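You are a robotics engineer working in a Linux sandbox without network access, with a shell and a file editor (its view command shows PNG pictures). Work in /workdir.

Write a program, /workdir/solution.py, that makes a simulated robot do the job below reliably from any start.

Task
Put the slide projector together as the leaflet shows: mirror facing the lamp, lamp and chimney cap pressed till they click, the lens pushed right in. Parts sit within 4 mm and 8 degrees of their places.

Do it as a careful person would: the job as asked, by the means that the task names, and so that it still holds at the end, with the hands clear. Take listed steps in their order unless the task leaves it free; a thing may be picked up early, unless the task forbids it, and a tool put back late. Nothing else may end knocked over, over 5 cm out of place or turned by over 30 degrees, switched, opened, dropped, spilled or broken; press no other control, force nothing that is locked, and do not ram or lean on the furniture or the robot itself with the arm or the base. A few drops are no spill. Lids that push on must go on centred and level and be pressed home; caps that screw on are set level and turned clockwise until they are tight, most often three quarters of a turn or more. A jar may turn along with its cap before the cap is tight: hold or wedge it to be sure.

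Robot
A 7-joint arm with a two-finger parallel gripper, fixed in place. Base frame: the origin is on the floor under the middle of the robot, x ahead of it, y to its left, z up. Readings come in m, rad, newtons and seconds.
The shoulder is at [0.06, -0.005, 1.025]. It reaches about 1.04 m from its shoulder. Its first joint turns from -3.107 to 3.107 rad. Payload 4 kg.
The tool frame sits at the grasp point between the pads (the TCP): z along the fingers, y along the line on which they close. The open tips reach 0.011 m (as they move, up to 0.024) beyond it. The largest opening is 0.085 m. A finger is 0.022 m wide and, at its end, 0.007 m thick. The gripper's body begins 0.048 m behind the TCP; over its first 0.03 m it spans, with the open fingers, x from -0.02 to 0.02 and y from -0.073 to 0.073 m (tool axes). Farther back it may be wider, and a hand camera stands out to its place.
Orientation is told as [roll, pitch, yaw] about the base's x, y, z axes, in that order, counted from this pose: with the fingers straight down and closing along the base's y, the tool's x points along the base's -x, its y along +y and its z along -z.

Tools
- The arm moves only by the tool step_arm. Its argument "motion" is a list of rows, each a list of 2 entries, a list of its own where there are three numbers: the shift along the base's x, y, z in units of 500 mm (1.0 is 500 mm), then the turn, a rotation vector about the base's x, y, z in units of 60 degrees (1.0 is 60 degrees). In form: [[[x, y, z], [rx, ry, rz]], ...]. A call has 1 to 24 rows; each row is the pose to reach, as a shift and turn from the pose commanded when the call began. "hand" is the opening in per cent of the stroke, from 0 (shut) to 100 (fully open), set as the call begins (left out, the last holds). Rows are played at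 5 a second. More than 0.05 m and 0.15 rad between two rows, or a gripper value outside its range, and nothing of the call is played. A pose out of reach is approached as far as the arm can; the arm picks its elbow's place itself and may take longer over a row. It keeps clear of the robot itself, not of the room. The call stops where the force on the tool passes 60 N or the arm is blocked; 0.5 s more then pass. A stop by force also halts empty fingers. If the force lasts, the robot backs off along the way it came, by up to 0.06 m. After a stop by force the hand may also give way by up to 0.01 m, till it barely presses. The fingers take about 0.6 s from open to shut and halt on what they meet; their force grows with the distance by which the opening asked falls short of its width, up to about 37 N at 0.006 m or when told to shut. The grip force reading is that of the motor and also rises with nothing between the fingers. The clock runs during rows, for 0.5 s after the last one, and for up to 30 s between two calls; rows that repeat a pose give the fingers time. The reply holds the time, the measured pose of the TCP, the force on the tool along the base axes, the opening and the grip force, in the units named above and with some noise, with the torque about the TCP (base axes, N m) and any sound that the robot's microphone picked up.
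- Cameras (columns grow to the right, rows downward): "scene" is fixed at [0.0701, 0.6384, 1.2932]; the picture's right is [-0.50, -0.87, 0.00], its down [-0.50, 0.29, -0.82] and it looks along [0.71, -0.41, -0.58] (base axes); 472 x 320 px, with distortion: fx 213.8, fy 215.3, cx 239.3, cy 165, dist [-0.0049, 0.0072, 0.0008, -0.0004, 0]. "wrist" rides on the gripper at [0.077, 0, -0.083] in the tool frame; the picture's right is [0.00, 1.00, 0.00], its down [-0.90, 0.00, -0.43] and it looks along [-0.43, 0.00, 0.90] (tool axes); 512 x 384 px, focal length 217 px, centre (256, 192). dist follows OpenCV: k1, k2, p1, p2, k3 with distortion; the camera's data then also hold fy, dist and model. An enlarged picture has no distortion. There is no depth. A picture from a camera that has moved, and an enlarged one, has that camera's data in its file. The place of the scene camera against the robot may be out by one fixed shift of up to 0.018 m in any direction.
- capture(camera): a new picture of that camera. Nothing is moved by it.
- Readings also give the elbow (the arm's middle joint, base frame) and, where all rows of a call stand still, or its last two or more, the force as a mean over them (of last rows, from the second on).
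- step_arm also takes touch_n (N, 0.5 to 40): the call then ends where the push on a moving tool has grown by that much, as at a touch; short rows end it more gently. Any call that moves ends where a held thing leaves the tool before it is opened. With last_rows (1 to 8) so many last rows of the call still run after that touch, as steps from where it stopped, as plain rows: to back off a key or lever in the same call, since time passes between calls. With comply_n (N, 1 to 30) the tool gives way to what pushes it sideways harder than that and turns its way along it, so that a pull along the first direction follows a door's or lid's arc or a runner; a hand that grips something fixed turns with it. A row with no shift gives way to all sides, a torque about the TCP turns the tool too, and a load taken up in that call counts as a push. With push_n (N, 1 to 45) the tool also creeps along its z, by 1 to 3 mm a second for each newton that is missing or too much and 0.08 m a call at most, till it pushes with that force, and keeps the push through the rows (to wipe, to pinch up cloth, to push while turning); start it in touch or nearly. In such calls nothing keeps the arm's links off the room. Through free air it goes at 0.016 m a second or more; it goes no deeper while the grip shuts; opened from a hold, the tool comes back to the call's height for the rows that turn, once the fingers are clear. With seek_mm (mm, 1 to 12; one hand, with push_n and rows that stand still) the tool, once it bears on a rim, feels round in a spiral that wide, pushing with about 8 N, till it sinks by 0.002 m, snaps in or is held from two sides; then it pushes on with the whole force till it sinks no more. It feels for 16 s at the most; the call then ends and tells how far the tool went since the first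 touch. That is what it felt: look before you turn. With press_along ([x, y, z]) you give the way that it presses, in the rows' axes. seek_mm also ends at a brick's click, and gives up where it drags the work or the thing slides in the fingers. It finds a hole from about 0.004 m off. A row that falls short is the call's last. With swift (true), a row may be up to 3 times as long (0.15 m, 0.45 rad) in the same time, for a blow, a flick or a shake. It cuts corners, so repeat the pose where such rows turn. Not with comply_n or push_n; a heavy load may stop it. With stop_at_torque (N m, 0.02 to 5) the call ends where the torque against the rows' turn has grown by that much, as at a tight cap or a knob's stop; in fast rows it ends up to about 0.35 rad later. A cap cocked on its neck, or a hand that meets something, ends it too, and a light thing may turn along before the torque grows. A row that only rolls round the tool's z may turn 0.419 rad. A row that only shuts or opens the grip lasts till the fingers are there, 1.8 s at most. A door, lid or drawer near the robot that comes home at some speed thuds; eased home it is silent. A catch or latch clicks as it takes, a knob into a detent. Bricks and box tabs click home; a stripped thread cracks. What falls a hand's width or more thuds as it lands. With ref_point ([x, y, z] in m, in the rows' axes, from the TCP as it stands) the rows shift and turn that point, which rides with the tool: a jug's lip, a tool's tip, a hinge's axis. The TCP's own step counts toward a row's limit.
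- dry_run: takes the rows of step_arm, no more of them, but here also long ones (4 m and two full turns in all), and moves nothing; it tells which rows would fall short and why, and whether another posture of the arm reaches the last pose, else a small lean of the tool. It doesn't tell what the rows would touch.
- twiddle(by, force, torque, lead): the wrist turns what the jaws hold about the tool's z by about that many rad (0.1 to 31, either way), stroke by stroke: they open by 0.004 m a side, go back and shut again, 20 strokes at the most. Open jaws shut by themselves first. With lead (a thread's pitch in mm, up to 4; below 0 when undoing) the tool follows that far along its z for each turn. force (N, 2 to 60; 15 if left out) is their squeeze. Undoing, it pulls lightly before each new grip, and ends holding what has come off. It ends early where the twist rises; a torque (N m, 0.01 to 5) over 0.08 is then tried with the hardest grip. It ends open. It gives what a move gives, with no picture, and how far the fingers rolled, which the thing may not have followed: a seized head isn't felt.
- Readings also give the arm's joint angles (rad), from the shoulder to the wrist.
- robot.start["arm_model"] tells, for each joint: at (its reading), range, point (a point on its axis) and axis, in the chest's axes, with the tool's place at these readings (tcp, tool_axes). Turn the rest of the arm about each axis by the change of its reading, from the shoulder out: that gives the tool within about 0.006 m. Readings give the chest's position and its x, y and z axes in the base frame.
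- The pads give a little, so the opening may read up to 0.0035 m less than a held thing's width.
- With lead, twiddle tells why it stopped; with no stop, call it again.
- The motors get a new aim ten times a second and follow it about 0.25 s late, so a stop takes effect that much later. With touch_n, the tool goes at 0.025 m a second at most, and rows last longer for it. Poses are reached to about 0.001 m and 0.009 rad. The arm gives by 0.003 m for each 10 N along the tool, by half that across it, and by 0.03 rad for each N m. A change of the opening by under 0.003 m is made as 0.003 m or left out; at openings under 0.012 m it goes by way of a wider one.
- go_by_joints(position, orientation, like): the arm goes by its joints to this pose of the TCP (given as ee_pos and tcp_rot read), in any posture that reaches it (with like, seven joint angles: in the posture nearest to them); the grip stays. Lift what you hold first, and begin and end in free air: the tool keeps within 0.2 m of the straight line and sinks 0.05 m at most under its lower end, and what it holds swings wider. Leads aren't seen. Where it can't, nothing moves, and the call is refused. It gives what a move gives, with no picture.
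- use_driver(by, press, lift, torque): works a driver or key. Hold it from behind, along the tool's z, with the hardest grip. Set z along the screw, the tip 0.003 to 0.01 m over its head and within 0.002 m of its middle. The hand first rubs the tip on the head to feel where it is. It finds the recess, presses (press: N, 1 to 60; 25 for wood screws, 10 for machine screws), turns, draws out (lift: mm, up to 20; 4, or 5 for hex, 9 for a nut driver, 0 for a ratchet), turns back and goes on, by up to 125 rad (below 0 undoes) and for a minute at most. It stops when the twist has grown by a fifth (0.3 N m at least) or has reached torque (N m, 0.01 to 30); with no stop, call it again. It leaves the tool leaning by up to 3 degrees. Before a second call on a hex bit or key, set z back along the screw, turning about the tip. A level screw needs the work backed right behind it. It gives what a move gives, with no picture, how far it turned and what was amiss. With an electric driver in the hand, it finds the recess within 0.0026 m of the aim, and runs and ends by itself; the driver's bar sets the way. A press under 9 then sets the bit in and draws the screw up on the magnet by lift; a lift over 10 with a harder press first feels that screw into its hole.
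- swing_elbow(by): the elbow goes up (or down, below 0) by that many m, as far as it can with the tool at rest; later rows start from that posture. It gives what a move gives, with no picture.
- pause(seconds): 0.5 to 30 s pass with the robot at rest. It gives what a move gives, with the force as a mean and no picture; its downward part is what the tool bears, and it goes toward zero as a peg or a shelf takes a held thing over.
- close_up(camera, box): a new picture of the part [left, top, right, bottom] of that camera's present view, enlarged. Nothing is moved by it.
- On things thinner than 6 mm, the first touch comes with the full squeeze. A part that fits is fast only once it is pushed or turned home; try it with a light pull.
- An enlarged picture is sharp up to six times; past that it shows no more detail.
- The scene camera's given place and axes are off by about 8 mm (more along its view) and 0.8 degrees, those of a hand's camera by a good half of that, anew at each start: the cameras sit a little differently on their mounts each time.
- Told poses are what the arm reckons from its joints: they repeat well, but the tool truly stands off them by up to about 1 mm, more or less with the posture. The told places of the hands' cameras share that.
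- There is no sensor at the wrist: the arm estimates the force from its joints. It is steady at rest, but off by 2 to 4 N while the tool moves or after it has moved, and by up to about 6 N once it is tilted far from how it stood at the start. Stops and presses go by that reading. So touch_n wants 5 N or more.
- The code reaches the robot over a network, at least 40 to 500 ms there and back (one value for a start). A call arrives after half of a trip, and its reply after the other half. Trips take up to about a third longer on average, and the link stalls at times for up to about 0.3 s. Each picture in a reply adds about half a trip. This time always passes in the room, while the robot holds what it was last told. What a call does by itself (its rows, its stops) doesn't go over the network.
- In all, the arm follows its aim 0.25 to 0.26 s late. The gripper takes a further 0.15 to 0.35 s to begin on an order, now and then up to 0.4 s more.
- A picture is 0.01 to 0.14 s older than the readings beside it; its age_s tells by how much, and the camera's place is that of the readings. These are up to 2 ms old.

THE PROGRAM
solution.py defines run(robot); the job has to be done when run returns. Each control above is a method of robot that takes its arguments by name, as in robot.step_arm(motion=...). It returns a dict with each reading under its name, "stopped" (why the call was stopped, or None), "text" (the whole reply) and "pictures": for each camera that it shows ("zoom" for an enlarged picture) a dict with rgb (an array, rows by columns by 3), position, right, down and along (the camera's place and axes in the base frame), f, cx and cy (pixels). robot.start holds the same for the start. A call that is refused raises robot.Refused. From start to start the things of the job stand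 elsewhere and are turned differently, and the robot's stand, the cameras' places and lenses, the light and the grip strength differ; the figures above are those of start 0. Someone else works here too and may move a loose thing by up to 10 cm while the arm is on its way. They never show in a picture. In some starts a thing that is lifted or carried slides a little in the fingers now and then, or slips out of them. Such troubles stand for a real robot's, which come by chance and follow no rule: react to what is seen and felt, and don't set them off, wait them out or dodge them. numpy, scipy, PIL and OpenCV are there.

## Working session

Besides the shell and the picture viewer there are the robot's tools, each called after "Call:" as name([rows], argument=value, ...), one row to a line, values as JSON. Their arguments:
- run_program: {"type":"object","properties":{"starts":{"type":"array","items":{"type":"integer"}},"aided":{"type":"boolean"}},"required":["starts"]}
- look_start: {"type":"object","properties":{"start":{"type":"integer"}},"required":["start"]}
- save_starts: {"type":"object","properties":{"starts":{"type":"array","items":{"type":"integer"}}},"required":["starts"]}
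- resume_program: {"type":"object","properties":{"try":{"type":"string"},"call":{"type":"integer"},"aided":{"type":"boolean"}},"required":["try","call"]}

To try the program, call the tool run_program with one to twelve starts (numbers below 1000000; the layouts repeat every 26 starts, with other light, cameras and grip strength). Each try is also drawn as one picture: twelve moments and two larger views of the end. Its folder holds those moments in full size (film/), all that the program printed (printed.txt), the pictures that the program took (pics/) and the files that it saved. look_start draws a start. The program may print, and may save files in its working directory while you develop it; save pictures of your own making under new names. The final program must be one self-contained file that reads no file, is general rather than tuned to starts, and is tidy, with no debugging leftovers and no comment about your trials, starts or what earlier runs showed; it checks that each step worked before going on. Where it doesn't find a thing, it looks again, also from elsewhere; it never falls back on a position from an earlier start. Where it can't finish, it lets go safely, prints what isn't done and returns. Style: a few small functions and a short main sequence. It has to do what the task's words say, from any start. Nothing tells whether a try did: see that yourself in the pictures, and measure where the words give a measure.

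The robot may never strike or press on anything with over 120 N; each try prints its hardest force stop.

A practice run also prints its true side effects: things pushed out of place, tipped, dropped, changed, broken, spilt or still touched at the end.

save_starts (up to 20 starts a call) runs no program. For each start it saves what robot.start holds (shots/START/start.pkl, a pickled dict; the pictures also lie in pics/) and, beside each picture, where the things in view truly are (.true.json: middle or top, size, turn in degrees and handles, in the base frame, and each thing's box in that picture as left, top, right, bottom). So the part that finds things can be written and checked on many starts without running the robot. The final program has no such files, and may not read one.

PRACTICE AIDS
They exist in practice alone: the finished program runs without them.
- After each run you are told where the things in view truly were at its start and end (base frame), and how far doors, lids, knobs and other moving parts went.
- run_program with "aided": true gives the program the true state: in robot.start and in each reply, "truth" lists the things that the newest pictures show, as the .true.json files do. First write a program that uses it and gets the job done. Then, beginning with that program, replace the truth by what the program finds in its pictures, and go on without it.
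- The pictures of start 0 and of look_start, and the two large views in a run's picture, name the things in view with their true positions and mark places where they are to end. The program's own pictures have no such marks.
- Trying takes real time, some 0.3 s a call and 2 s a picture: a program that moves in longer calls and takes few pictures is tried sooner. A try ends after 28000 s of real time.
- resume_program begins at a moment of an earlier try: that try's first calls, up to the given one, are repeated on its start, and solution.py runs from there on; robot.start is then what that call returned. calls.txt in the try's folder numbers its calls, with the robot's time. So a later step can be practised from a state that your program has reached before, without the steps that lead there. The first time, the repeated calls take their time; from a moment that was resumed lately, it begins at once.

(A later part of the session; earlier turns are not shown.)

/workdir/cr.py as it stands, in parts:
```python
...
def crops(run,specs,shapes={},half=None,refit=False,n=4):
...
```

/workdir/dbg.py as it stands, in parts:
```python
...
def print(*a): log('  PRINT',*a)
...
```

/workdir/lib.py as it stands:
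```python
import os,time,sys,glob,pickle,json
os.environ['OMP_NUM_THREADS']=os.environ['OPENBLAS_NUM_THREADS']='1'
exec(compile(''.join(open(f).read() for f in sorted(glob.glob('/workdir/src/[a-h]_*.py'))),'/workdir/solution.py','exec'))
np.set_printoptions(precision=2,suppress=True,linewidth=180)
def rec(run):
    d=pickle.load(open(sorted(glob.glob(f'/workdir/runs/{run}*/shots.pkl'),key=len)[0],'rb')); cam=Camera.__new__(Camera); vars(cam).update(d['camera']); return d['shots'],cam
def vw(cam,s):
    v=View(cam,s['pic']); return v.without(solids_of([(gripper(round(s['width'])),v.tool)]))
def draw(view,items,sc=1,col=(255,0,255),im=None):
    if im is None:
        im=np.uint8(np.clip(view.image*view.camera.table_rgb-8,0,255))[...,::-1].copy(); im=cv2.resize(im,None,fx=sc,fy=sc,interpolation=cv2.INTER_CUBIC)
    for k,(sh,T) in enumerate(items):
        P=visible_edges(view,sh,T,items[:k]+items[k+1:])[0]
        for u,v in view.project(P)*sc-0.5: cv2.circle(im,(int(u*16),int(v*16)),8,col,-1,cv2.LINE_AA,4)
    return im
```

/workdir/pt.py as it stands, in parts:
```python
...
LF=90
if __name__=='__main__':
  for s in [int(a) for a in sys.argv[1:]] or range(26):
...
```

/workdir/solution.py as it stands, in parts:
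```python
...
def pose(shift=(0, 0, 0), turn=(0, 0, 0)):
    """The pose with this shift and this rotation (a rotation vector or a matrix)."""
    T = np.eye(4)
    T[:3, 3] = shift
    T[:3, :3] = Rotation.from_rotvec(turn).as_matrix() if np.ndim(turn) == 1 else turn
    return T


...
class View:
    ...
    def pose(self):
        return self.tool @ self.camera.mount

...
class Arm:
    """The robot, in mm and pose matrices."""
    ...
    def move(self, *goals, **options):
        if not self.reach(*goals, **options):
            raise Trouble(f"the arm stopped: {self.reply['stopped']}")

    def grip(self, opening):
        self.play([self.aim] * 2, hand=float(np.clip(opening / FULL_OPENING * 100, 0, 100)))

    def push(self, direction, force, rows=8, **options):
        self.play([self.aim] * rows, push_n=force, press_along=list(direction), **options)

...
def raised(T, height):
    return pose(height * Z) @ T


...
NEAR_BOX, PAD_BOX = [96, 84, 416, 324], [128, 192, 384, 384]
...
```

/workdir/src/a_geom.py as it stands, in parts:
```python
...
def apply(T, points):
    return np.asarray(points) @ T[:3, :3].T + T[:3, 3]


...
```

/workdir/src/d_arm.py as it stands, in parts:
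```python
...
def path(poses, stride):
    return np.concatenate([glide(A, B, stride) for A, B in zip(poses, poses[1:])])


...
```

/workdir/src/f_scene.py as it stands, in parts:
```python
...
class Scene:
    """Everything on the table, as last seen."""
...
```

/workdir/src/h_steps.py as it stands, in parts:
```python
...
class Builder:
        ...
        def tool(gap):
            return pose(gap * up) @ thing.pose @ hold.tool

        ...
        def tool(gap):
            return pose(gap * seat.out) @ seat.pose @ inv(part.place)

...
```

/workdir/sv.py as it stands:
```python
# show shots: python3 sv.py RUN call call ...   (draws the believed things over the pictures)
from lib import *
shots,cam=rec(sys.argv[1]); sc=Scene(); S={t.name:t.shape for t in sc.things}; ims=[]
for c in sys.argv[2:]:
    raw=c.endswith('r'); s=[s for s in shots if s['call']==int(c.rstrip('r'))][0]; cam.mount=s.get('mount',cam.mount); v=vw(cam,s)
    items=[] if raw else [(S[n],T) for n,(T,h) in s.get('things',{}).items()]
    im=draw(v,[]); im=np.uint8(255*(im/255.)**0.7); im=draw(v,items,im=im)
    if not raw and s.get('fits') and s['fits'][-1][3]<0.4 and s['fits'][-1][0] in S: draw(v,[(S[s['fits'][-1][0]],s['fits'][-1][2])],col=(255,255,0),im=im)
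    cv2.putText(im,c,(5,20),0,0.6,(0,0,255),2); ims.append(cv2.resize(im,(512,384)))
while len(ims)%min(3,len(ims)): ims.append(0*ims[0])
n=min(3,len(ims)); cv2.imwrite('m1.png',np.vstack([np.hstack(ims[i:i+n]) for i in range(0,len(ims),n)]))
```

View /workdir/runs/028_start21/film.png

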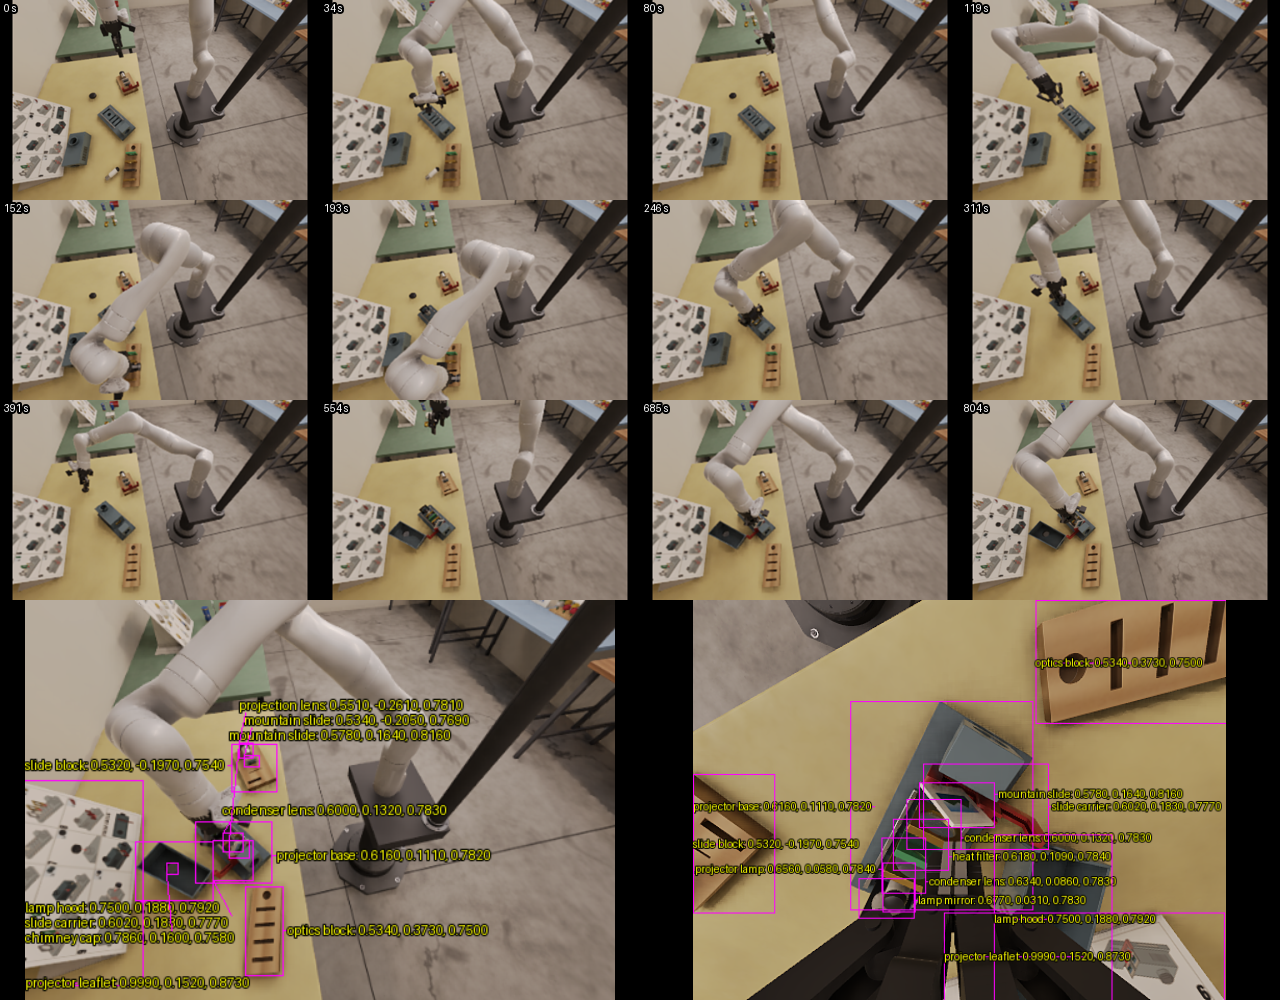

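```bash
cd /workdir && awk '/== slide carrier/,/not right home/' runs/028_start21/log.txt | grep -v 'pic$' | sed 's/  */ /g' | cut -c1-170 | head -90
```

```text
== slide carrier (633s real)
 plan slide carrier True (12, 0.0, array([ 0., 0., -1.]), 'base', np.float64(0.0)) 0.2s
 pick
 #199 429.7s 17 [ 492.5 -131.6 908.8] [ 0. -1. 17.] F [ 0.8 1.4 -0.6] w 61.2 J [ 0.1 0.5 0.6 1.7 -0.3 1. -2.2]
 #200 431.0s swing_elbow by=0.2 [ 492.7 -131.5 908.9] [ 0. -1. 17.] F [-0.3 -0.3 -1.4] w 61.2 J [-0. 0.5 0.4 1.7 -0.2 1. -2.3] out of reach, approached as far as the arm 
 fit 0.49 [ 2.6 1.6 0. -0. -0. -0. ] 474 base
 seen base err [2.3 1.5 0.4] yaw 0.3 tilt 0.2/0 0.3s
 fit 0.37 [-0.3 -0.4 0. -0. 0. -0.3] 766 slide block
 seen slide block err [ 0.3 -0.1 -4.4] yaw 0.4 tilt 0.2/0 0.4s
 fit 0.37 [-0.1 0. 0. -0. 0. 0. ] 765 slide block
 seen slide block err [ 0.2 -0.1 -4.4] yaw 0.4 tilt 0.2/0 0.4s
 fit 0.65 [-0.2 0.2 -0. -0.2 0. 0.1] 156 slide carrier
 seen slide carrier err [ 0.3 0. -0.5] yaw 0.6 tilt 0.2/0 0.1s
 #202 434.2s 2 hand=30.5 [ 492.5 -131.5 908.7] [ 0. -1. 17.] F [-0.4 -0.3 -1.4] w 26.4 J [-0. 0.5 0.4 1.7 -0.2 1. -2.3]
 #203 437.5s 3 touch_n=14 [ 492.2 -131.4 846.5] [ 0. -1. 17.] F [ 0.7 0.5 -1.6] w 26.4 J [-0.1 0.6 0.4 1.8 -0.3 0.8 -2.3]
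 fit 0.41 [-0.1 0.1 0. 0. -0. 0. ] 544 slide block
 seen slide block err [ 0.2 -0. -4.4] yaw 0.4 tilt 0.2/0 0.3s
 fit 0.65 [ 0.4 0.2 0. 0. 0.3 -0. ] 183 slide carrier
 seen slide carrier err [ 0.7 0.3 -0.4] yaw 0.6 tilt 0.1/0 0.1s
 #205 440.3s 3 touch_n=10 [ 493. -131.4 817.2] [ 0. 0. 17.] F [ 0.6 -0.4 0. ] w 26.4 J [-0.1 0.6 0.3 1.8 -0.3 0.7 -2.3]
 #206 441.8s 2 hand=0.0 [ 493.1 -131.4 817.4] [ 0. -0. 17.] F [ 0.8 -0.6 0. ] w 12.0 J [-0.1 0.6 0.3 1.8 -0.3 0.7 -2.3]
 #207 443.4s 5 [ 492.5 -131.3 841.3] [ 0. 0. 17.] F [ 0.7 0.9 -0.7] w 12.0 J [-0.1 0.6 0.4 1.8 -0.3 0.8 -2.3]
 /pick 
 put
 #208 447.0s 13 [553.4 35.2 905.4] [ -0. -0. 121.] F [ 0.6 0.3 -0.7] w 12.0 J [-0. 0.6 -0.1 1.5 0.1 1. -1.2]
 #209 450.3s 13 [608.7 189.1 963.8] [ 0. 0. -143.] F [0.5 1.5 0. ] w 12.0 J [ 0.1 0.8 -0.5 1.1 0.4 1.4 0.1]
 #210 451.5s swing_elbow by=0.2 [608.7 188.6 964. ] [ 0. 0. -143.] F [ 1.5 0.5 -0.7] w 12.0 J [ 0.1 0.7 -0.4 1.1 0.3 1.4 0.1] out of reach, approached as far as the arm c
 fit 0.49 [-2.6 -1.6 -0. -0. 0. -0.1] 679 base
 seen base err [-0.2 -0.1 0.4] yaw 0.2 tilt 0.2/0 0.5s
 fit 0.43 [ 0.7 0.3 -0. 0. 0. -0.1] 569 slide block
 seen slide block err [ 0.8 0.3 -4.4] yaw -0.7 tilt 0.2/0 0.3s
 fit 0.35 [ 0.9 -0.3 0. 0. 0. 0.9] 355 optics block
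 seen optics block err [ 0.8 -0.7 -0.3] yaw 0.5 tilt 0.2/0 0.2s
 fit 0.50 [ 0. -0.1 -0. -0. 0. 0. ] 680 base
 seen base err [-0.2 -0.2 0.4] yaw 0.2 tilt 0.2/0 0.5s
 fit 0.43 [-1.9 -0.6 1.6 0.3 -0.8 0.2] 141 slide carrier
 hold slide carrier slid [ 0.7 -0.9 0.3] err [-2.1 0.4 1.3] -1.3] yaw 0.1 tilt 0.8/0
 #212 459.0s 4 touch_n=14 [607.6 187.4 846.9] [ 1. 1. -143.] F [ 0.4 0.2 -1.8] w 12.0 J [ 0.1 0.8 -0.4 1.3 0.3 1.1 0.1]
 fit 0.44 [-0.8 -0.2 0.6 0.1 -0.4 -0.1] 253 slide carrier
 hold slide carrier slid [ 0.4 -0.5 0.1] err [-0.9 0.3 0.4] -0.5] yaw 0.4 tilt 0.3/1
 fit 0.40 [-0.7 -0.7 0. 0. 0. -0.2] 311 base
 seen base err [-0.9 -0.9 0.4] yaw -0.0 tilt 0.2/0 0.4s
 #214 461.0s 2 touch_n=8 [606.7 186.5 841.9] [ 0. 0. -143.] F [ 1.9 1.7 -0.9] w 12.0 J [ 0.1 0.8 -0.4 1.3 0.3 1. 0.1]
 insert
 #215 462.8s 2 touch_n=7 [607.3 186.8 821.9] [ 1. 0. -143.] F [0. 1.6 2.5] w 12.0 J [ 0.2 0.9 -0.3 1.3 0.3 1. 0.1]
 /insert [0.5 0. 0.4]
 #216 464.3s 2 hand=18.8 [606.8 186.3 819.6] [ 0. 0. -143.] F [ 0.5 0.5 -0.3] w 16.0 J [ 0.1 0.9 -0.3 1.3 0.3 1. 0.1]
 #217 466.0s 5 [606.6 186.4 860.2] [ 0. 0. -143.] F [ 0.5 0.7 -1.7] w 16.0 J [ 0.1 0.8 -0.4 1.3 0.3 1.1 0.1]
 /put 
 inspect
 fit 0.35 [0.4 0. 0. 0. 0. 0.1] 505 base
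 seen base err [-0.6 -0.9 0.4] yaw 0.0 tilt 0.2/0 0.4s
 fit 0.46 [-0.2 -0.2 0.1 0.4 0.3 -0.2] 168 slide carrier
 fit 0.43 [-0.3 -0.3 0.4 0.3 -0.1 -0.3] 166 slide carrier
 seen slide carrier err [-0.8 -1. -0.4] yaw -0.2 tilt 0.4/0 0.3s
 /inspect 
 INSTALLED slide carrier [0.5 0.1 0.6] False
== first slide (679s real)
 plan first slide True (3, 0.0, array([ 0., 0., -1.]), 'slide carrier', np.float64(0.0)) 0.2s
 pick
 #219 471.2s 15 [563.2 1.8 914.6] [ -1. 0. 113.] F [ 0.6 1.7 -0.8] w 16.0 J [ 0. 0.6 0.1 1.5 -0. 1. -1.1]
 #220 474.6s 14 [ 524.2 -169.4 914.5] [ 0. 0. 16.] F [ 1.6 1.1 -1.1] w 16.0 J [-0. 0.6 0.5 1.6 -0.3 1.1 -2.2]
 fit 0.36 [2.4 2.5 0. 0. 0. 0.1] 535 base
 seen base err [1.8 1.6 0.4] yaw 0.1 tilt 0.2/0 0.5s
 fit 0.43 [-0.6 -0. 0. 0. 0. 0.2] 542 slide block
 seen slide block err [ 0.2 0.3 -4.4] yaw -0.5 tilt 0.2/0 0.3s
 fit 0.44 [-0. 0. 0. 0. 0. -0.] 542 slide block
 seen slide block err [ 0.2 0.3 -4.4] yaw -0.6 tilt 0.2/0 0.3s
 fit 0.39 [ 0.1 0.3 0. 0.3 -0.1 -0.4] 74 first slide
 seen first slide err [ 0.7 -0.1 -0.4] yaw -1.0 tilt 0.5/0 0.1s
 #222 477.1s 2 hand=19.9 [ 524.2 -169.3 914.6] [ 0. 0. 16.] F [ 1.6 1.1 -1.2] w 16.0 J [-0. 0.6 0.5 1.6 -0.3 1.1 -2.2]
 #223 481.1s 3 touch_n=14 [ 522.7 -169.2 837. ] [ 0. -1. 16.] F [ 0.3 0.5 -1.6] w 16.0 J [-0.1 0.7 0.5 1.7 -0.4 0.9 -2.2]
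 fit 0.42 [-0. 0.1 0. 0. -0. 0.1] 410 slide block
 seen slide block err [ 0.2 0.4 -4.4] yaw -0.5 tilt 0.2/0 0.2s
 fit 0.51 [ 0.3 0.1 0. -0.1 -0.3 0.5] 74 first slide
 seen first slide err [ 0.9 0.1 -0.3] yaw -0.4 tilt 0.8/0 0.1s
 #225 483.9s 3 touch_n=10 [ 523.6 -169.3 806.4] [ 0. -1. 17.] F [ 1.3 -0.2 -0.3] w 16.0 J [-0.1 0.7 0.4 1.7 -0.4 0.8 -2.1]
 #226 485.5s 2 hand=0.0 [ 523.7 -169.3 806.5] [ 0. -1. 17.] F [ 1.3 -0.2 -0.4] w 2.8 J [-0.1 0.7 0.4 1.7 -0.4 0.8 -2.1]
 #227 487.2s 5 [ 523.6 -169. 830.9] [ 0. -1. 17.] F [ 0.6 0.7 -1. ] w 2.8 J [-0.1 0.7 0.5 1.7 -0.4 0.9 -2.2]
 /pick 
 put
 #228 490.6s 13 [551.3 4.7 894.6] [ -0. 0. 121.] F [-0.2 0.6 -0.1] w 2.8 J [ 0. 0.6 -0. 1.6 -0. 1. -1. ]
 #229 493.9s 13 [577.7 165.4 953.6] [ 0. 0. -143.] F [ 0.4 -0.4 -0.2] w 2.8 J [ 0.1 0.7 -0.4 1.3 0.3 1.3 0.1]
 fit 0.45 [-1.7 -2.3 -0. -0. 0. 0.1] 774 base
 seen base err [ 0.1 -0.7 0.4] yaw 0.1 tilt 0.2/0 0.5s
 fit 0.47 [ 0.1 -0.3 0. 0. 0. -0.2] 550 slide block
 seen slide block err [ 0.3 -0.9 -4.4] yaw -0.7 tilt 0.2/0 0.3s
 fit 0.39 [-0.2 -0.4 -0. 0. 0. -0.1] 280 optics block
 seen optics block err [ 0.6 -1.1 -0.3] yaw 0.4 tilt 0.2/0 0.2s
 fit 0.45 [-0.1 0.1 -0. -0. 0. -0. ] 776 base
```

```bash
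cd /workdir && awk '/#229 /,/not right home/' runs/028_start21/log.txt | grep -v 'pic$' | sed 's/  */ /g' | cut -c1-170 | tail -n +9 | grep -v "seen [bso]" | head -50; python3 - <<'E'
from lib import *
shots,cam=rec('028_start21')
for s in shots:
    if 190<s['call']<260:
        h=[t for t in s['truth'] if t['name']=='lamp hood']
        print(s['call'],h and (np.array(h[0]['centre'])*1e3,h[0]['tilt']),end='; ')
E
```

```text
 fit 0.54 [ 0.3 -0.3 0. 0.1 -0. -0.5] 157 slide carrier
 fit 0.47 [ 1.7 -0. 2.3 0. 1.3 0. ] 54 first slide
 hold first slide slid [ 1. -0.1 3.4] err [ 0.1 0.1 -1.1] 1.1] yaw -0.0 tilt 1.4/1
 #231 499.6s 3 touch_n=14 [575.3 163.4 883.1] [ 0. -1. -143.] F [ 0.2 0.7 -0.6] w 2.8 J [ 0.1 0.7 -0.4 1.4 0.3 1.1 0.1]
 fit 0.45 [1.6 0. 2.1 0. 1.1 0. ] 108 first slide
 hold first slide slid [ 1.3 -0.5 2.9] err [-0.2 0.5 -0.8] 0.8] yaw -0.1 tilt 0.1/1
 fit 0.43 [-0. -0.1 0. 0. 0. 0. ] 534 base
 fit 0.42 [ 0. 0.1 0. -0.1 -0. -0.1] 131 slide carrier
 #233 501.9s 2 touch_n=8 [575.5 163.1 874.6] [ 0. -1. -144.] F [0.7 0.9 0.2] w 2.8 J [ 0.1 0.8 -0.4 1.4 0.3 1.1 0.1]
 insert
 #234 503.2s 3 touch_n=7 [575.9 162.9 871.4] [ 0. -1. -144.] F [ 1. 0.7 -1.1] w 2.8 J [ 0.1 0.8 -0.4 1.4 0.3 1.1 0.1] stopped in row 1: the force on the tool changed by a
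 #235 520.5s 2 push_n=10 seek_mm=5 [577.3 167.9 867.1] [ 0. -1. -143.] F [1.3 1.5 6.9] w 3.2 J [ 0.1 0.8 -0.4 1.4 0.3 1.1 0.1] the tool went since the first touch: [0.000
 #236 522.8s 8 push_n=10 [577.5 168. 866.9] [ 0. -1. -143.] F [0.9 1.2 9.9] w 3.2 J [ 0.1 0.8 -0.4 1.4 0.3 1.1 0.1]
 /insert [ 5.1 31.6 0.4]
 #237 524.9s 2 hand=20.2 [577.6 168.3 867.3] [ 0. -1. -143.] F [ 0.1 1.2 -0.6] w 16.8 J [ 0.1 0.8 -0.4 1.4 0.3 1.1 0.1]
 #238 526.6s 5 [575.2 168.5 900.4] [ 0. -1. -143.] F [ 0.6 1.3 -1.3] w 16.8 J [ 0.1 0.7 -0.4 1.3 0.3 1.1 0.1]
 /put 
 inspect
 fit 0.31 [-0.4 -0.4 -0. 0. -0. -0.2] 634 base
 fit 0.33 [-0.2 0.2 0. -0. -0.1 0.1] 213 slide carrier
 fit 0.32 [ 0.8 -0.3 0.1 0.3 2.1 0.9] 82 first slide
 fit 0.25 [ 0.1 -0.2 -0. 0.1 0.1 0. ] 82 first slide
 seen first slide err [-0.3 -1.4 10.2] yaw 0.4 tilt 2.0/40 0.2s
 /inspect 
 press
 #240 529.5s 2 hand=0.0 [575.3 168.5 900.2] [ 0. -1. -143.] F [ 0.6 1.4 -1.3] w 0.0 J [ 0.1 0.7 -0.4 1.3 0.3 1.1 0.1]
 #241 533.5s 16 touch_n=14 [578.8 162.9 897.7] [ -1. 2. -22.] F [ 1.4 1.4 -1. ] w 0.0 J [-0.1 0.9 -0.9 1.3 0.7 1.3 2. ]
 fit 0.39 [ 1. 0.5 -0. 0. 0. -0. ] 636 base
 fit 0.36 [-0.3 -0. -0. 0.1 -0.2 0.1] 291 slide carrier
 #243 535.5s 2 [579. 163.1 885.7] [ -1. 2. -22.] F [ 0.3 1.8 -0.4] w 0.0 J [-0.1 0.9 -0.9 1.3 0.7 1.3 2. ]
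 #244 537.1s 2 touch_n=6 [579. 163. 874.4] [ -1. 2. -22.] F [ 0. -0.7 1.1] w 0.0 J [-0.1 0.9 -0.9 1.3 0.7 1.2 2. ] stopped in row 1: the force on the tool changed by as m
 #245 539.3s 8 push_n=10 [579.3 162.6 874.2] [ -1. 1. -23.] F [-1.7 -1.7 9.8] w 0.0 J [-0.1 0.9 -0.9 1.3 0.7 1.2 2. ]
 #246 541.0s 5 [579.4 163. 908.1] [ -1. 2. -22.] F [ 1.2 -0.1 -1.6] w 0.0 J [-0.1 0.9 -0.9 1.3 0.7 1.3 2. ]
 /press [ 2.1 30.6 2.4]
 inspect
 fit 0.38 [ 0.1 0. 0. 0. 0. -0. ] 687 base
 fit 0.34 [-0. 0. 0. -0. 0.1 0.1] 317 slide carrier
 fit 0.15 [-0.5 -0.2 -0.7 0.5 -1.5 -0.1] 95 first slide
 fit 0.11 [-0.1 -0. -0. -0.2 -0.1 0.2] 96 first slide
 seen first slide err [-3. -1.1 8.1] yaw -0.6 tilt 2.1/40 0.2s
 /inspect 
 !! TROUBLE the first slide is not right home
198 (array([638.,  81., 809.]), 0); 201 (array([638.,  81., 809.]), 0); 204 (array([638.,  81., 809.]), 0); 211 (array([638.,  81., 809.]), 0); 213 (array([638.,  81., 809.]), 0); 218 (array([638.,  81., 809.]), 0); 221 (array([638.,  81., 809.]), 0); 224 (array([638.,  81., 809.]), 0); 230 (array([638.,  81., 809.]), 0); 232 (array([638.,  81., 809.]), 0); 239 (array([750., 188., 792.]), 159); 242 (array([750., 188., 792.]), 159); 247 (array([750., 188., 792.]), 159); 253 (array([750., 188., 792.]), 159); 255 (array([750., 188., 792.]), 159); 257 (array([750., 188., 792.]), 159); 259 (array([750., 188., 792.]), 159); 
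```

```bash
cd /workdir && grep -E "#23[3-9] " runs/028_start21/log.txt | sed 's/.*J \[[^]]*\]//' | cut -c1-400; python3 sv.py 028_start21 230 232 239 232r 239r 242r
```

```text
 stopped in row 1: the force on the tool changed by as much as was asked; the commanded pose now lies on the row's line, as far along as the tool got
 the tool went since the first touch: [0.0009, 0.0044, -0.0036]



  #239 pic
```

View /workdir/m1.png

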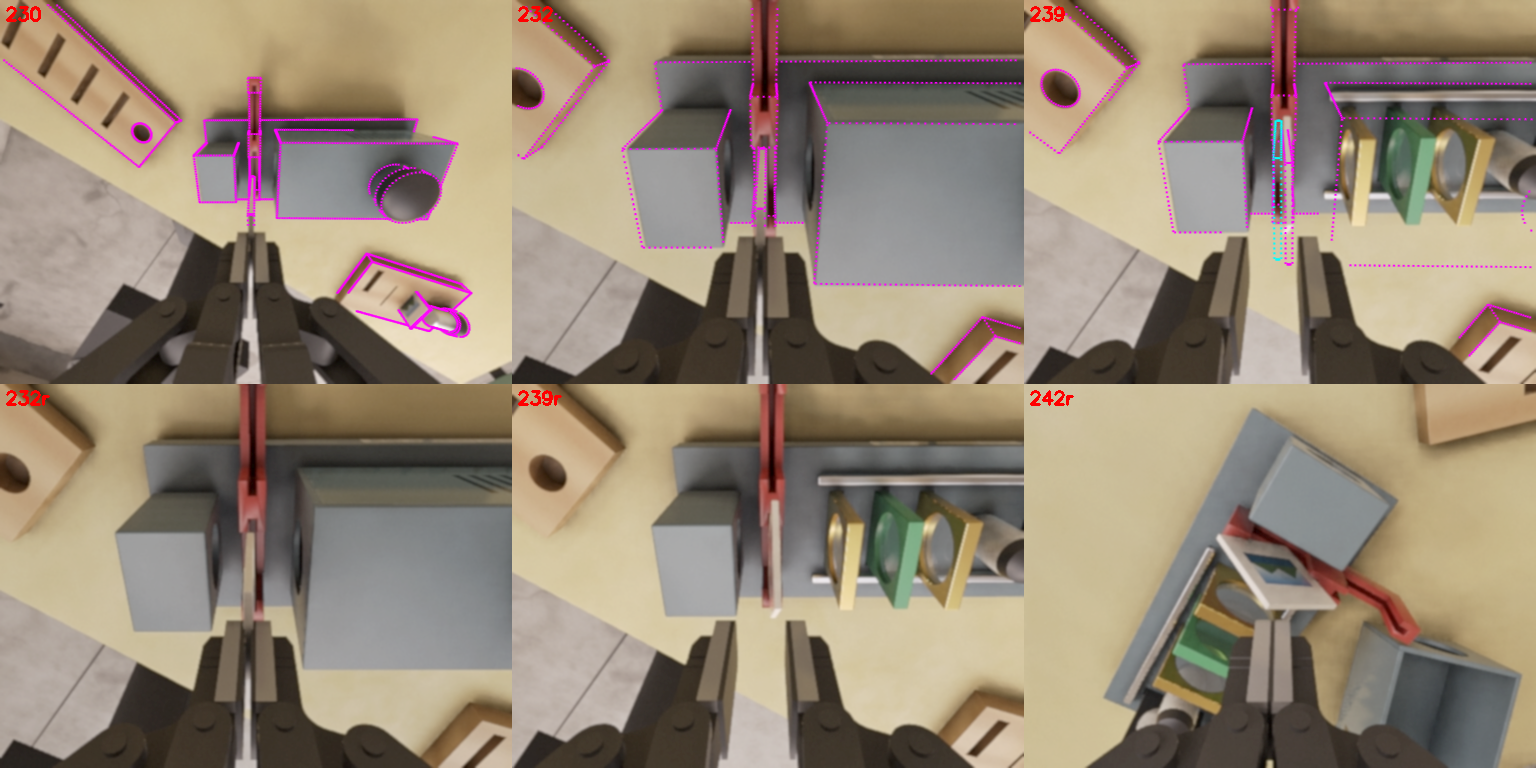

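```bash
cd /workdir && ls runs/028_start21 runs/028_start21/film; sed -n 230,240p runs/028_start21/calls.txt | cut -c1-420
```

```text
runs/028_start21:
calls.txt
film
film.png
log.txt
pics
printed.txt
shots.pkl
solution.py

runs/028_start21/film:
00_0s.png
01_34s.png
02_80s.png
03_119s.png
04_152s.png
05_193s.png
06_246s.png
07_311s.png
08_391s.png
09_554s.png
10_685s.png
11_804s.png
230 494.1 s capture
231 499.6 s step_arm
232 499.7 s close_up
233 501.9 s step_arm
234 503.2 s step_arm
235 520.5 s step_arm
236 522.8 s step_arm
237 524.9 s step_arm
238 526.6 s step_arm
239 526.8 s close_up
240 529.5 s step_arm
```

```bash
cd /workdir && cat src/[a-h]_*.py > solution.py && cat >> solution.py <<'E'

def run(robot):
    arm=Arm(robot)
    def show(tag):
        r=robot.close_up(camera='wrist',box=NEAR_BOX)
        print(tag,arm.pose[:3,3].round(1),arm.reply['contact_force'],[(t['name'][:10],t['centre'],t['tilt']) for t in r['truth'] if t['name'] in('lamp hood','mountain slide')])
    show('234')
    arm.push(-Z,10,rows=2,seek_mm=5); show('seek')
    arm.push(-Z,10); show('push')
    arm.grip(17.2); show('open')
    arm.move(raised(arm.aim,40),stride=12); show('up')
E
```

```text
(no output)
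```

Call:
resume_program(try="runs/028_start21", call=234, aided=true)

```text
start 21: the program ran to its end; ended at 523 s after 9 calls; force stops 0; side effects: none; picture: runs/029_start21/film.png
truly, at the start (base frame, m): projector base middle [0.616, 0.111, 0.782], turned 127.0 degrees; lamp mirror middle [0.539, 0.406, 0.779], turned -99.0 degrees; condenser lens middle [0.545, 0.444, 0.779], turned -99.0 degrees; heat filter middle [0.528, 0.331, 0.779], turned -99.0 degrees; condenser lens middle [0.534, 0.369, 0.779], turned -99.0 degrees; lamp hood middle [0.811, 0.243, 0.785], turned 87.0 degrees; slide carrier middle [0.5, -0.129, 0.773], turned -74.0 degrees; mountain slide middle [0.524, -0.169, 0.769], turned -74.0 degrees; mountain slide middle [0.534, -0.206, 0.769], turned -74.0 degrees; projection lens middle [0.551, -0.261, 0.781], turned -74.0 degrees; projector lamp middle [0.636, 0.396, 0.753], turned -61.0 degrees; chimney cap middle [0.779, -0.13, 0.751], turned 91.0 degrees; slide block middle [0.532, -0.198, 0.754], turned -74.0 degrees
truly, at the end (base frame, m): projector base middle [0.616, 0.111, 0.782], turned 127.0 degrees; lamp hood middle [0.638, 0.081, 0.809], turned 127.0 degrees; slide carrier middle [0.602, 0.183, 0.777], turned 127.0 degrees; mountain slide middle [0.577, 0.164, 0.794], turned 127.0 degrees; mountain slide middle [0.534, -0.205, 0.769], turned -73.0 degrees; projection lens middle [0.551, -0.261, 0.781], turned -73.0 degrees; chimney cap middle [0.656, 0.058, 0.858], turned -21.0 degrees; optics block middle [0.534, 0.373, 0.75], turned -99.0 degrees; slide block middle [0.532, -0.197, 0.754], turned -73.0 degrees; projector leaflet middle [0.999, 0.152, 0.873], turned -85.0 degrees
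234 [576.  163.  871.4] [1.0, 0.7, -1.1] [('lamp hood', [0.638, 0.081, 0.809], 0), ('mountain s', [0.575, 0.163, 0.83], 2), ('mountain s', [0.534, -0.205, 0.769], 0)]
seek [576.7 164.9 835.5] [-0.6, 0.3, -0.6] [('lamp hood', [0.638, 0.081, 0.809], 0), ('mountain s', [0.577, 0.165, 0.794], 1), ('mountain s', [0.534, -0.205, 0.769], 0)]
push [577.1 164.6 835.2] [-5.2, -1.9, 10.9] [('lamp hood', [0.638, 0.081, 0.809], 0), ('mountain s', [0.577, 0.165, 0.794], 1), ('mountain s', [0.534, -0.205, 0.769], 0)]
open [578.5 162.5 835.7] [1.8, 0.1, -1.6] [('lamp hood', [0.638, 0.081, 0.809], 0), ('mountain s', [0.577, 0.165, 0.794], 1), ('mountain s', [0.534, -0.205, 0.769], 0)]
up [576.7 164.8 868.8] [0.8, 0.6, -2.0] [('lamp hood', [0.638, 0.081, 0.809], 0), ('mountain s', [0.577, 0.165, 0.794], 1), ('mountain s', [0.534, -0.205, 0.769], 0)]
```

```bash
cd /workdir && awk '/== first slide/,/does not go in/' runs/028_start10/log.txt | grep -v 'pic$' | sed 's/ J \[[^]]*\]//; s/  */ /g' | cut -c1-200 | grep -v "seen [bo]\|fit.* base\|fit.* block" | head -32; grep -n "pic" runs/028_start10/log.txt | awk -F'#' '{print $2}' | tr -d 'pic ' | tr '\n' ' ' | cut -c1-600
```

```text
== first slide (591s real)
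 plan first slide True (3, 0.0, array([ 0., 0., -1.]), 'slide carrier', np.float64(0.0)) 0.3s
 pick
 #180 425.5s 17 [654.2 -94.2 913.8] [ -0. -0. -144.] F [-0.2 -0.2 -0.7] w 15.9
 seen slide block err [ 0.3 1.1 -4.5] yaw 0.2 tilt 0.1/0 0.2s
 seen slide block err [ 0.4 1.1 -4.5] yaw 0.2 tilt 0.1/0 0.2s
 fit 0.49 [-0.4 -0.1 0. 0.1 -0.3 0. ] 74 first slide
 seen first slide err [-0.7 0.9 -0.5] yaw 0.2 tilt 0.3/0 0.1s
 #182 428.2s 2 hand=19.9 [654.1 -93.8 914.2] [ -0. -0. -143.] F [-0.1 -0.4 -0.7] w 15.9
 #183 432.3s 3 touch_n=14 [653.4 -93.9 837.3] [ -0. -0. -143.] F [-0.8 -2. 0.5] w 15.9
 seen slide block err [-0. 0.8 -4.5] yaw 0.4 tilt 0.1/0 0.2s
 fit 0.60 [-0.1 0.1 0. -0.1 0.5 0.1] 74 first slide
 seen first slide err [-1.1 0.7 -0.4] yaw 0.6 tilt 0.2/0 0.1s
 #185 435.4s 3 touch_n=10 [653.6 -94.8 806.8] [ -0. -0. -143.] F [-0.3 -0.2 1.2] w 15.9
 #186 437.1s 2 hand=0.0 [653.6 -94.9 807.1] [ -0. -0. -143.] F [-0.2 -0.3 1.3] w 2.7
 #187 438.9s 5 [653.2 -94.8 831.6] [ -0. -0. -143.] F [-0.4 -1. -1.7] w 2.7
 /pick 
 put
 #188 441.4s 8 [508.4 105.5 952.9] [ 0. -0. 163.] F [ 0. -0.8 -1.2] w 2.7
 seen slide block err [ 0.2 1.3 -4.5] yaw 0.4 tilt 0.1/0 0.1s
 fit 0.42 [-0. -0. 0. 0. -0.1 0.1] 127 slide carrier
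 seen slide carrier err [-0.5 1.2 -0.4] yaw -0.1 tilt 0.1/0 0.1s
 fit 0.31 [ 2.7 0.4 0.3 -0.5 2.1 -0.1] 54 first slide
 hold first slide slid [0.5 0.9 5.2] err [ 1.2 -0.8 -4.9] 4.9] yaw -0.3 tilt 2.1/1
 #190 447.5s 3 touch_n=14 [508.2 105.8 881.7] [ -1. -2. 163.] F [0.4 0.1 0.2] w 2.7
 fit 0.33 [ 2.5 0.1 0.5 -0.1 2.1 0. ] 109 first slide
 hold first slide slid [0.5 1.1 5.3] err [ 1.2 -1.1 -4.8] 4.7] yaw -0.4 tilt 0.7/2
 fit 0.42 [ 0. 0. 0. -0. 0. 0.2] 106 slide carrier
 seen slide carrier err [-0.8 1.5 -0.4] yaw -0.2 tilt 0.1/0 0.1s
 #192 450.0s 2 touch_n=8 [508.2 106.2 874.1] [ -0. -2. 163.] F [ 0.5 -1.3 0.2] w 2.7
 insert
 #193 451.3s 3 touch_n=7 [508.9 106.4 874.1] [ -0. -2. 163.] F [ 0.4 -1.6 -0.7] w 2.7 stopped in row 1: the force on the tool changed by as much as was asked; the commanded pose now lies on the row's 
4 6 8 10 11 13 15 17  21 24  30 32 41  45 48  53 55 60  62 65  70 72 77  79 82  87 89 94  96 99  104 106 114  116 119  126 128 134  138 141  146 148 157  161 164  172 174 179  181 184  189 191 201 203 205 207 209 211 221 223 225 227 229 231 241 243 245 247 249 251 261 263 265 267 269 271 281 283 285 287 289 291 301 303 305 307 309 311 321 323 325 327 329 331 336  338 341 351 353 355 357 359 361 363  366 369  376 378 384 388 392  394 397  403 405 412 
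```

```bash
cd /workdir && cat > z1.py <<'E'
from lib import *
from cr import crops
crops('028_start10',['first:189','first:191'],half=40,n=4); a=cv2.imread('m1.png')
shots,cam=rec('028_start10'); 
def raw(run,c):
    shots,cam=rec(run); s=[s for s in shots if s['call']==c][0]; im=s['pic']['rgb'][...,::-1]
    return cv2.resize(np.uint8(255*(im[110:300,208:303]/255.)**0.7),(190,380),interpolation=cv2.INTER_CUBIC)
cv2.imwrite('m1.png',np.hstack([a,raw('028_start10',191),raw('028_start21',232),raw('028_start10',201+0) if 0 else raw('028_start3',[s['call'] for s in rec('028_start3')[0] if s.get('fits') and s['fits'][0][0]=='first slide'][-1])]))
E
python3 z1.py
```

```text
(no output)
```

View /workdir/m1.png

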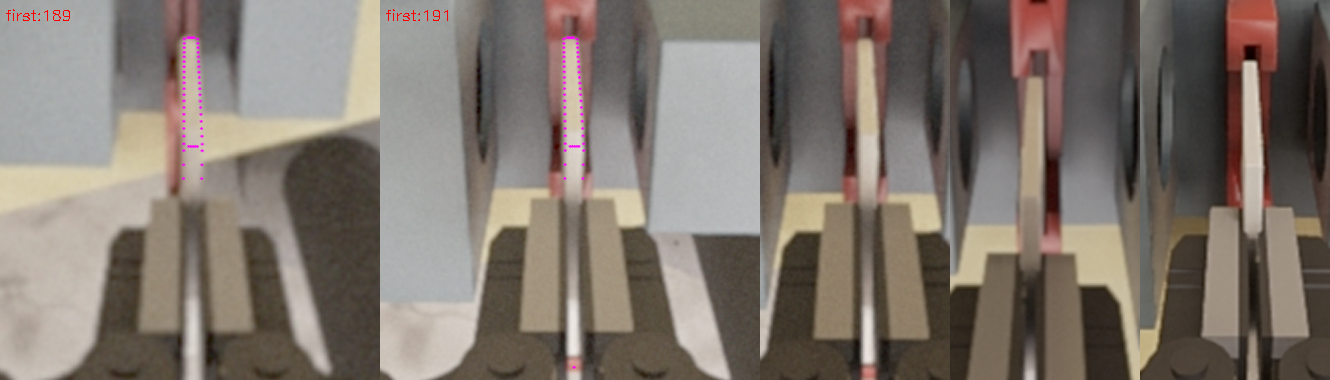

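```bash
cd /workdir && cat ih.py t3.py | cut -c1-260; awk '/== lamp/,/not right home/' runs/028_start20/log.txt | grep -v 'pic$' | sed 's/ J \[[^]]*\]//; s/  */ /g' | cut -c1-150 | grep -v "seen\|fit" | sed -n 20,50p
```

```text
# collects in-hand cases (two views, planned hold, true centre in the tool frame)
from lib import *
sc=Scene(); S={t.name:t.shape for t in sc.things}
TN={'hood':'lamp hood','lamp':'projector lamp','mirror':'lamp mirror','lens':'projection lens','rear condenser':'condenser lens','front condenser':'condenser lens','first slide':'mountain slide','second slide':'mountain slide'}
def cases(runs):
  for run in runs:
    shots,cam=rec(run); prev=None
    for s in shots:
        held=[n for n,(T,h) in s.get('things',{}).items() if h=='arm']
        F=[f for f in s.get('fits',[]) if held and f[0]==held[0] and norm(f[1][:3,3])<200]
        if not F: prev=None; continue
        n=held[0]; cam.mount=s['mount']; v=vw(cam,s); E=F[0][1]
        if prev is not None and s['pic']['f']>250:
            c=[np.array(t['centre'])*1e3 for t in s['truth'] if t['name']==TN.get(n,n)]
            m=apply(v.tool@E,S[n].middle)
            if c: yield run,s['call'],n,[prev,v],E,apply(inv(v.tool),min(c,key=lambda x:norm(x-m)))
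        prev=v
from ih import *
runs=sorted(os.path.basename(p) for p in glob.glob('runs/02[56]_*'))[int(sys.argv[1])::2]; R=[]
for run,c,n,views,E,tr in cases(runs):
    g=-views[1].tool[2,:3]; vs=[v.seen_from(np.eye(4)) for v in views]; sh=S[n]; lev=E[:3,3]; res=[]
    for fr,w in ((spread((1.2,.3,2),(.5,2,1),lever=lev),(1,3)),(spread((.5,.3,.5),(.5,.7,.5),lever=lev),(1,)),(spread((.6+2*abs(g[0]),.3,2.5),(.5,2,.5),lever=lev),(1,3))):
        f=fit(vs,sh,E,fr,widths=w); res.append((f.agreement,apply(f.pose,sh.middle)-tr,change(E,f.pose)[4]/DEG))
    R.append((run,c,n,tr-apply(E,sh.middle),res))
pickle.dump(R,open(f'ih{sys.argv[1]}.pkl','wb'))
 /insert [261. -34. 90.3]
 #33 87.7s 2 hand=46.1 [ 429.9 -330.6 769.3] [ 0. 16. 31.] F [-2. 1.6 0.1] w 39.7
 #34 89.3s 5 [ 430. -330.8 809.1] [ 0. 16. 31.] F [-1.9 -0.2 -1.3] w 39.7
 /put 
 plan lamp True (25, 0.2, array([ 0.7, 0. , -0.7]), 'base', np.float64(2.14)) 0.0s
 pick
 #35 93.5s 16 [ 421.8 -335.1 843.4] [-16. 2. 126.] F [-0.1 1.2 -0.6] w 39.7
 #36 97.1s 15 [ 415. -339.6 872.9] [ 0. 45. -150.] F [-0.3 1.9 -0.3] w 39.7
 #37 100.3s swing_elbow by=0.2 [ 414.4 -339.8 873.3] [ 0. 45. -150.] F [ 0.5 2.3 -0.6] w 39.7 out of reach, approached as far as the arm can: row 1
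 #39 104.0s 2 hand=45.7 [ 414.4 -339.7 873.2] [ -0. 45. -150.] F [ 0.5 2.3 -0.5] w 39.7
 #40 107.9s 3 touch_n=14 [ 415.8 -342.6 796.4] [ -0. 45. -149.] F [-0.6 0.5 0.8] w 39.7
 #42 110.9s 3 touch_n=10 [ 415.8 -343.4 766.6] [ 0. 45. -149.] F [-0.8 2. 0.9] w 39.7
 #43 112.5s 2 hand=0.0 [ 415.7 -343.4 766.6] [ -0. 45. -149.] F [-0.8 1.9 0.9] w 25.0
 #44 114.1s 5 [ 415.3 -343.5 790.9] [ -0. 45. -149.] F [-0.4 1.4 -0.8] w 24.3
 /pick 
 put
 #45 117.1s 11 [ 451.9 -205.9 854.5] [-42. -3. 140.] F [-1.2 2.1 -1. ] w 25.3
 #46 119.9s 11 [486. -80.2 912. ] [ 0. -45. 73.] F [-0.4 1.6 -0.5] w 25.3
 hold lamp slid [-12.1 1.1 10.4] err [15.1 -1.2 -7.8] 2] yaw 147.5 tilt 1.0/39
 #48 125.9s 3 touch_n=14 [484.6 -83.1 838.6] [ -0. -46. 73.] F [0. 2.7 0. ] w 25.3
 hold lamp slid [-11.9 0.1 10.6] err [13. -0.2 -6.2] ] yaw 147.0 tilt 2.2/40
 #50 127.8s 2 touch_n=8 [484.3 -84.4 834.2] [ -0. -43. 73.] F [ 0.4 0.1 -1.1] w 25.3
 insert
 #51 129.3s 2 touch_n=7 [484.8 -83.8 824.1] [ -0. -44. 73.] F [-0.5 2.5 -0.8] w 25.3 stopped in row 1: the force on the tool changed by as much as was
 #52 131.5s 8 push_n=10 [484.7 -86.5 812.4] [ -0. -44. 73.] F [-3.3 -0.9 9.4] w 25.3
 #53 133.7s 8 push_n=20 [483.3 -95.3 797.8] [ -0. -43. 73.] F [ -6.9 -12.6 10.3] w 25.0
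 #54 135.9s 8 push_n=30 [485.5 -88. 788.8] [ 0. -44. 73.] F [-5.9 -2.3 26.3] w 25.0
 #55 137.5s 5 push_n=6 [485.2 -87.2 788.9] [ 0. -43. 73.] F [-1.1 -0.7 5.4] w 25.0
 /insert [ 3.4 -26.5 0.3]
 #56 139.3s 2 hand=45.7 [485.1 -87.3 788.9] [ 0. -43. 73.] F [-1.2 2.5 -0.1] w 39.7
 #57 140.9s 5 [484.8 -83.9 826.6] [ 0. -43. 73.] F [-1.1 0.7 -0.7] w 39.7
```

```bash
cd /workdir && cat > ih.py <<'E'
# collects in-hand cases (two views, planned hold, true centre in the tool frame, gravity at the pick)
from lib import *
sc=Scene(); S={t.name:t.shape for t in sc.things}
TN={'hood':'lamp hood','lamp':'projector lamp','mirror':'lamp mirror','lens':'projection lens','rear condenser':'condenser lens','front condenser':'condenser lens','first slide':'mountain slide','second slide':'mountain slide'}
def cases(runs):
  for run in runs:
    shots,cam=rec(run); prev=None; g0=None; E0=None
    for s in shots:
        held=[n for n,(T,h) in s.get('things',{}).items() if h=='arm']
        F=[f for f in s.get('fits',[]) if held and f[0]==held[0] and norm(f[1][:3,3])<200]
        if not F:
            prev=None
            if not held and s['pic']['f']>250: g0=-s['tool'][2,:3]; E0=None; pick=s
            continue
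        n=held[0]; cam.mount=s['mount']; v=vw(cam,s); E=F[0][1]; first=E0 is None or E0 is E or np.allclose(E0,E); E0=E if E0 is None else E0
        if prev is not None and s['pic']['f']>250:
            c=[t for t in s['truth'] if t['name']==TN.get(n,n)]
            m=apply(v.tool@E,S[n].middle)
            if c:
                t=min(c,key=lambda t:norm(np.array(t['centre'])*1e3-m))
                yield SimpleNamespace(run=run,call=s['call'],name=n,views=[prev,v],E=E0,first=first,true=apply(inv(v.tool),np.array(t['centre'])*1e3),tilt=t['tilt'],g0=g0,g1=-v.tool[2,:3],width=s['width'],shot=s)
        prev=v
if __name__=='__main__':
    runs=sorted(os.path.basename(p) for p in glob.glob('runs/02[34568]_*')); n=0; small=[]
    for c in cases(runs):
        if not c.first: continue
        d=c.true-apply(c.E,S[c.name].middle); n+=1; bt=np.degrees(np.arccos(min(1,(c.views[1].tool@c.E)[2,2])))
        if norm(d)>3.2: print(c.run[1:].replace('_start','/'),c.call,c.name[:6],d.round(1),'g0',c.g0[[0,2]].round(1),'g1',c.g1[[0,2]].round(1),'tilt',round(bt),c.tilt,'w',round(c.width,1))
        else: small.append(d)
    print(n,np.mean(small,0),np.std(small,0))
E
timeout 550 python3 ih.py
```

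```text
Traceback (most recent call last):
  File "/workdir/ih.py", line 25, in <module>
    for c in cases(runs):
             ~~~~~^^^^^^
  File "/workdir/ih.py", line 7, in cases
    shots,cam=rec(run); prev=None; g0=None; E0=None
              ~~~^^^^^
  File "/workdir/lib.py", line 6, in rec
    d=pickle.load(open(sorted(glob.glob(f'/workdir/runs/{run}*/shots.pkl'),key=len)[0],'rb')); cam=Camera.__new__(Camera); vars(cam).update(d['camera']); return d['shots'],cam
                                                                                                                           ~~~~~~~~~~~~~~~~^^^^^^^^^^^^^
TypeError: 'NoneType' object is not iterable
```

```bash
cd /workdir && sed -i "s/glob.glob('runs\/02\[34568\]_\*')/glob.glob('runs\/02[568]_*')/" ih.py && timeout 550 python3 ih.py
```

```text
25/14 87 rear c [-1.4 -1.1  4.7] g0 [-0.3  1. ] g1 [-0.3  1. ] tilt 0 0 w 50.0
26/11 136 heat f [ 1.3 -0.1  4.6] g0 [0. 1.] g1 [-0.  1.] tilt 1 0 w 50.0
26/18 145 heat f [-2.  -1.4 11.1] g0 [-0.3  1. ] g1 [-0.3  1. ] tilt 1 0 w 49.9
26/18 172 hood [-7.4 -1.3  1.9] g0 [-0.7  0.7] g1 [-0.8  0.6] tilt 5 1 w 40.5
26/22 70 mirror [-1.1 -0.2  5.4] g0 [-0.3  1. ] g1 [-0.2  1. ] tilt 2 1 w 8.0
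26/22 91 rear c [-1.2 -0.4  5.4] g0 [-0.3  1. ] g1 [-0.3  1. ] tilt 1 0 w 8.0
26/22 141 front  [ 0.  -0.1 -4.2] g0 [-0.3  1. ] g1 [-0.3  1. ] tilt 0 0 w 8.0
28/10 55 mirror [-1.7  0.4  6.8] g0 [-0.3  1. ] g1 [-0.3  1. ] tilt 0 1 w 50.0
28/10 89 front  [-1.4  0.5  8.4] g0 [-0.  1.] g1 [-0.  1.] tilt 1 0 w 50.0
28/10 191 first  [0.5 1.1 5.3] g0 [0. 1.] g1 [0. 1.] tilt 2 2 w 2.7
28/15 71 rear c [1.4 0.2 7. ] g0 [-0.  1.] g1 [0. 1.] tilt 1 2 w 50.0
28/15 209 first  [ 1.4 -1.2  5.1] g0 [0. 1.] g1 [0. 1.] tilt 2 2 w 2.7
28/20 49 lamp [-11.9   0.1  10.6] g0 [-0.7  0.7] g1 [0.7 0.7] tilt 1 40 w 25.3
28/21 232 first  [ 1.3 -0.5  2.9] g0 [0. 1.] g1 [0. 1.] tilt 1 1 w 2.8
28/22 222 slide  [-1.4 -0.6  3.1] g0 [-0.  1.] g1 [-0.  1.] tilt 2 3 w 12.0
28/7 71 mirror [ 1.2 -0.9  4.6] g0 [0. 1.] g1 [0. 1.] tilt 1 1 w 49.9
265 [-0.05 -0.11 -0.23] [0.96 0.72 0.75]
```

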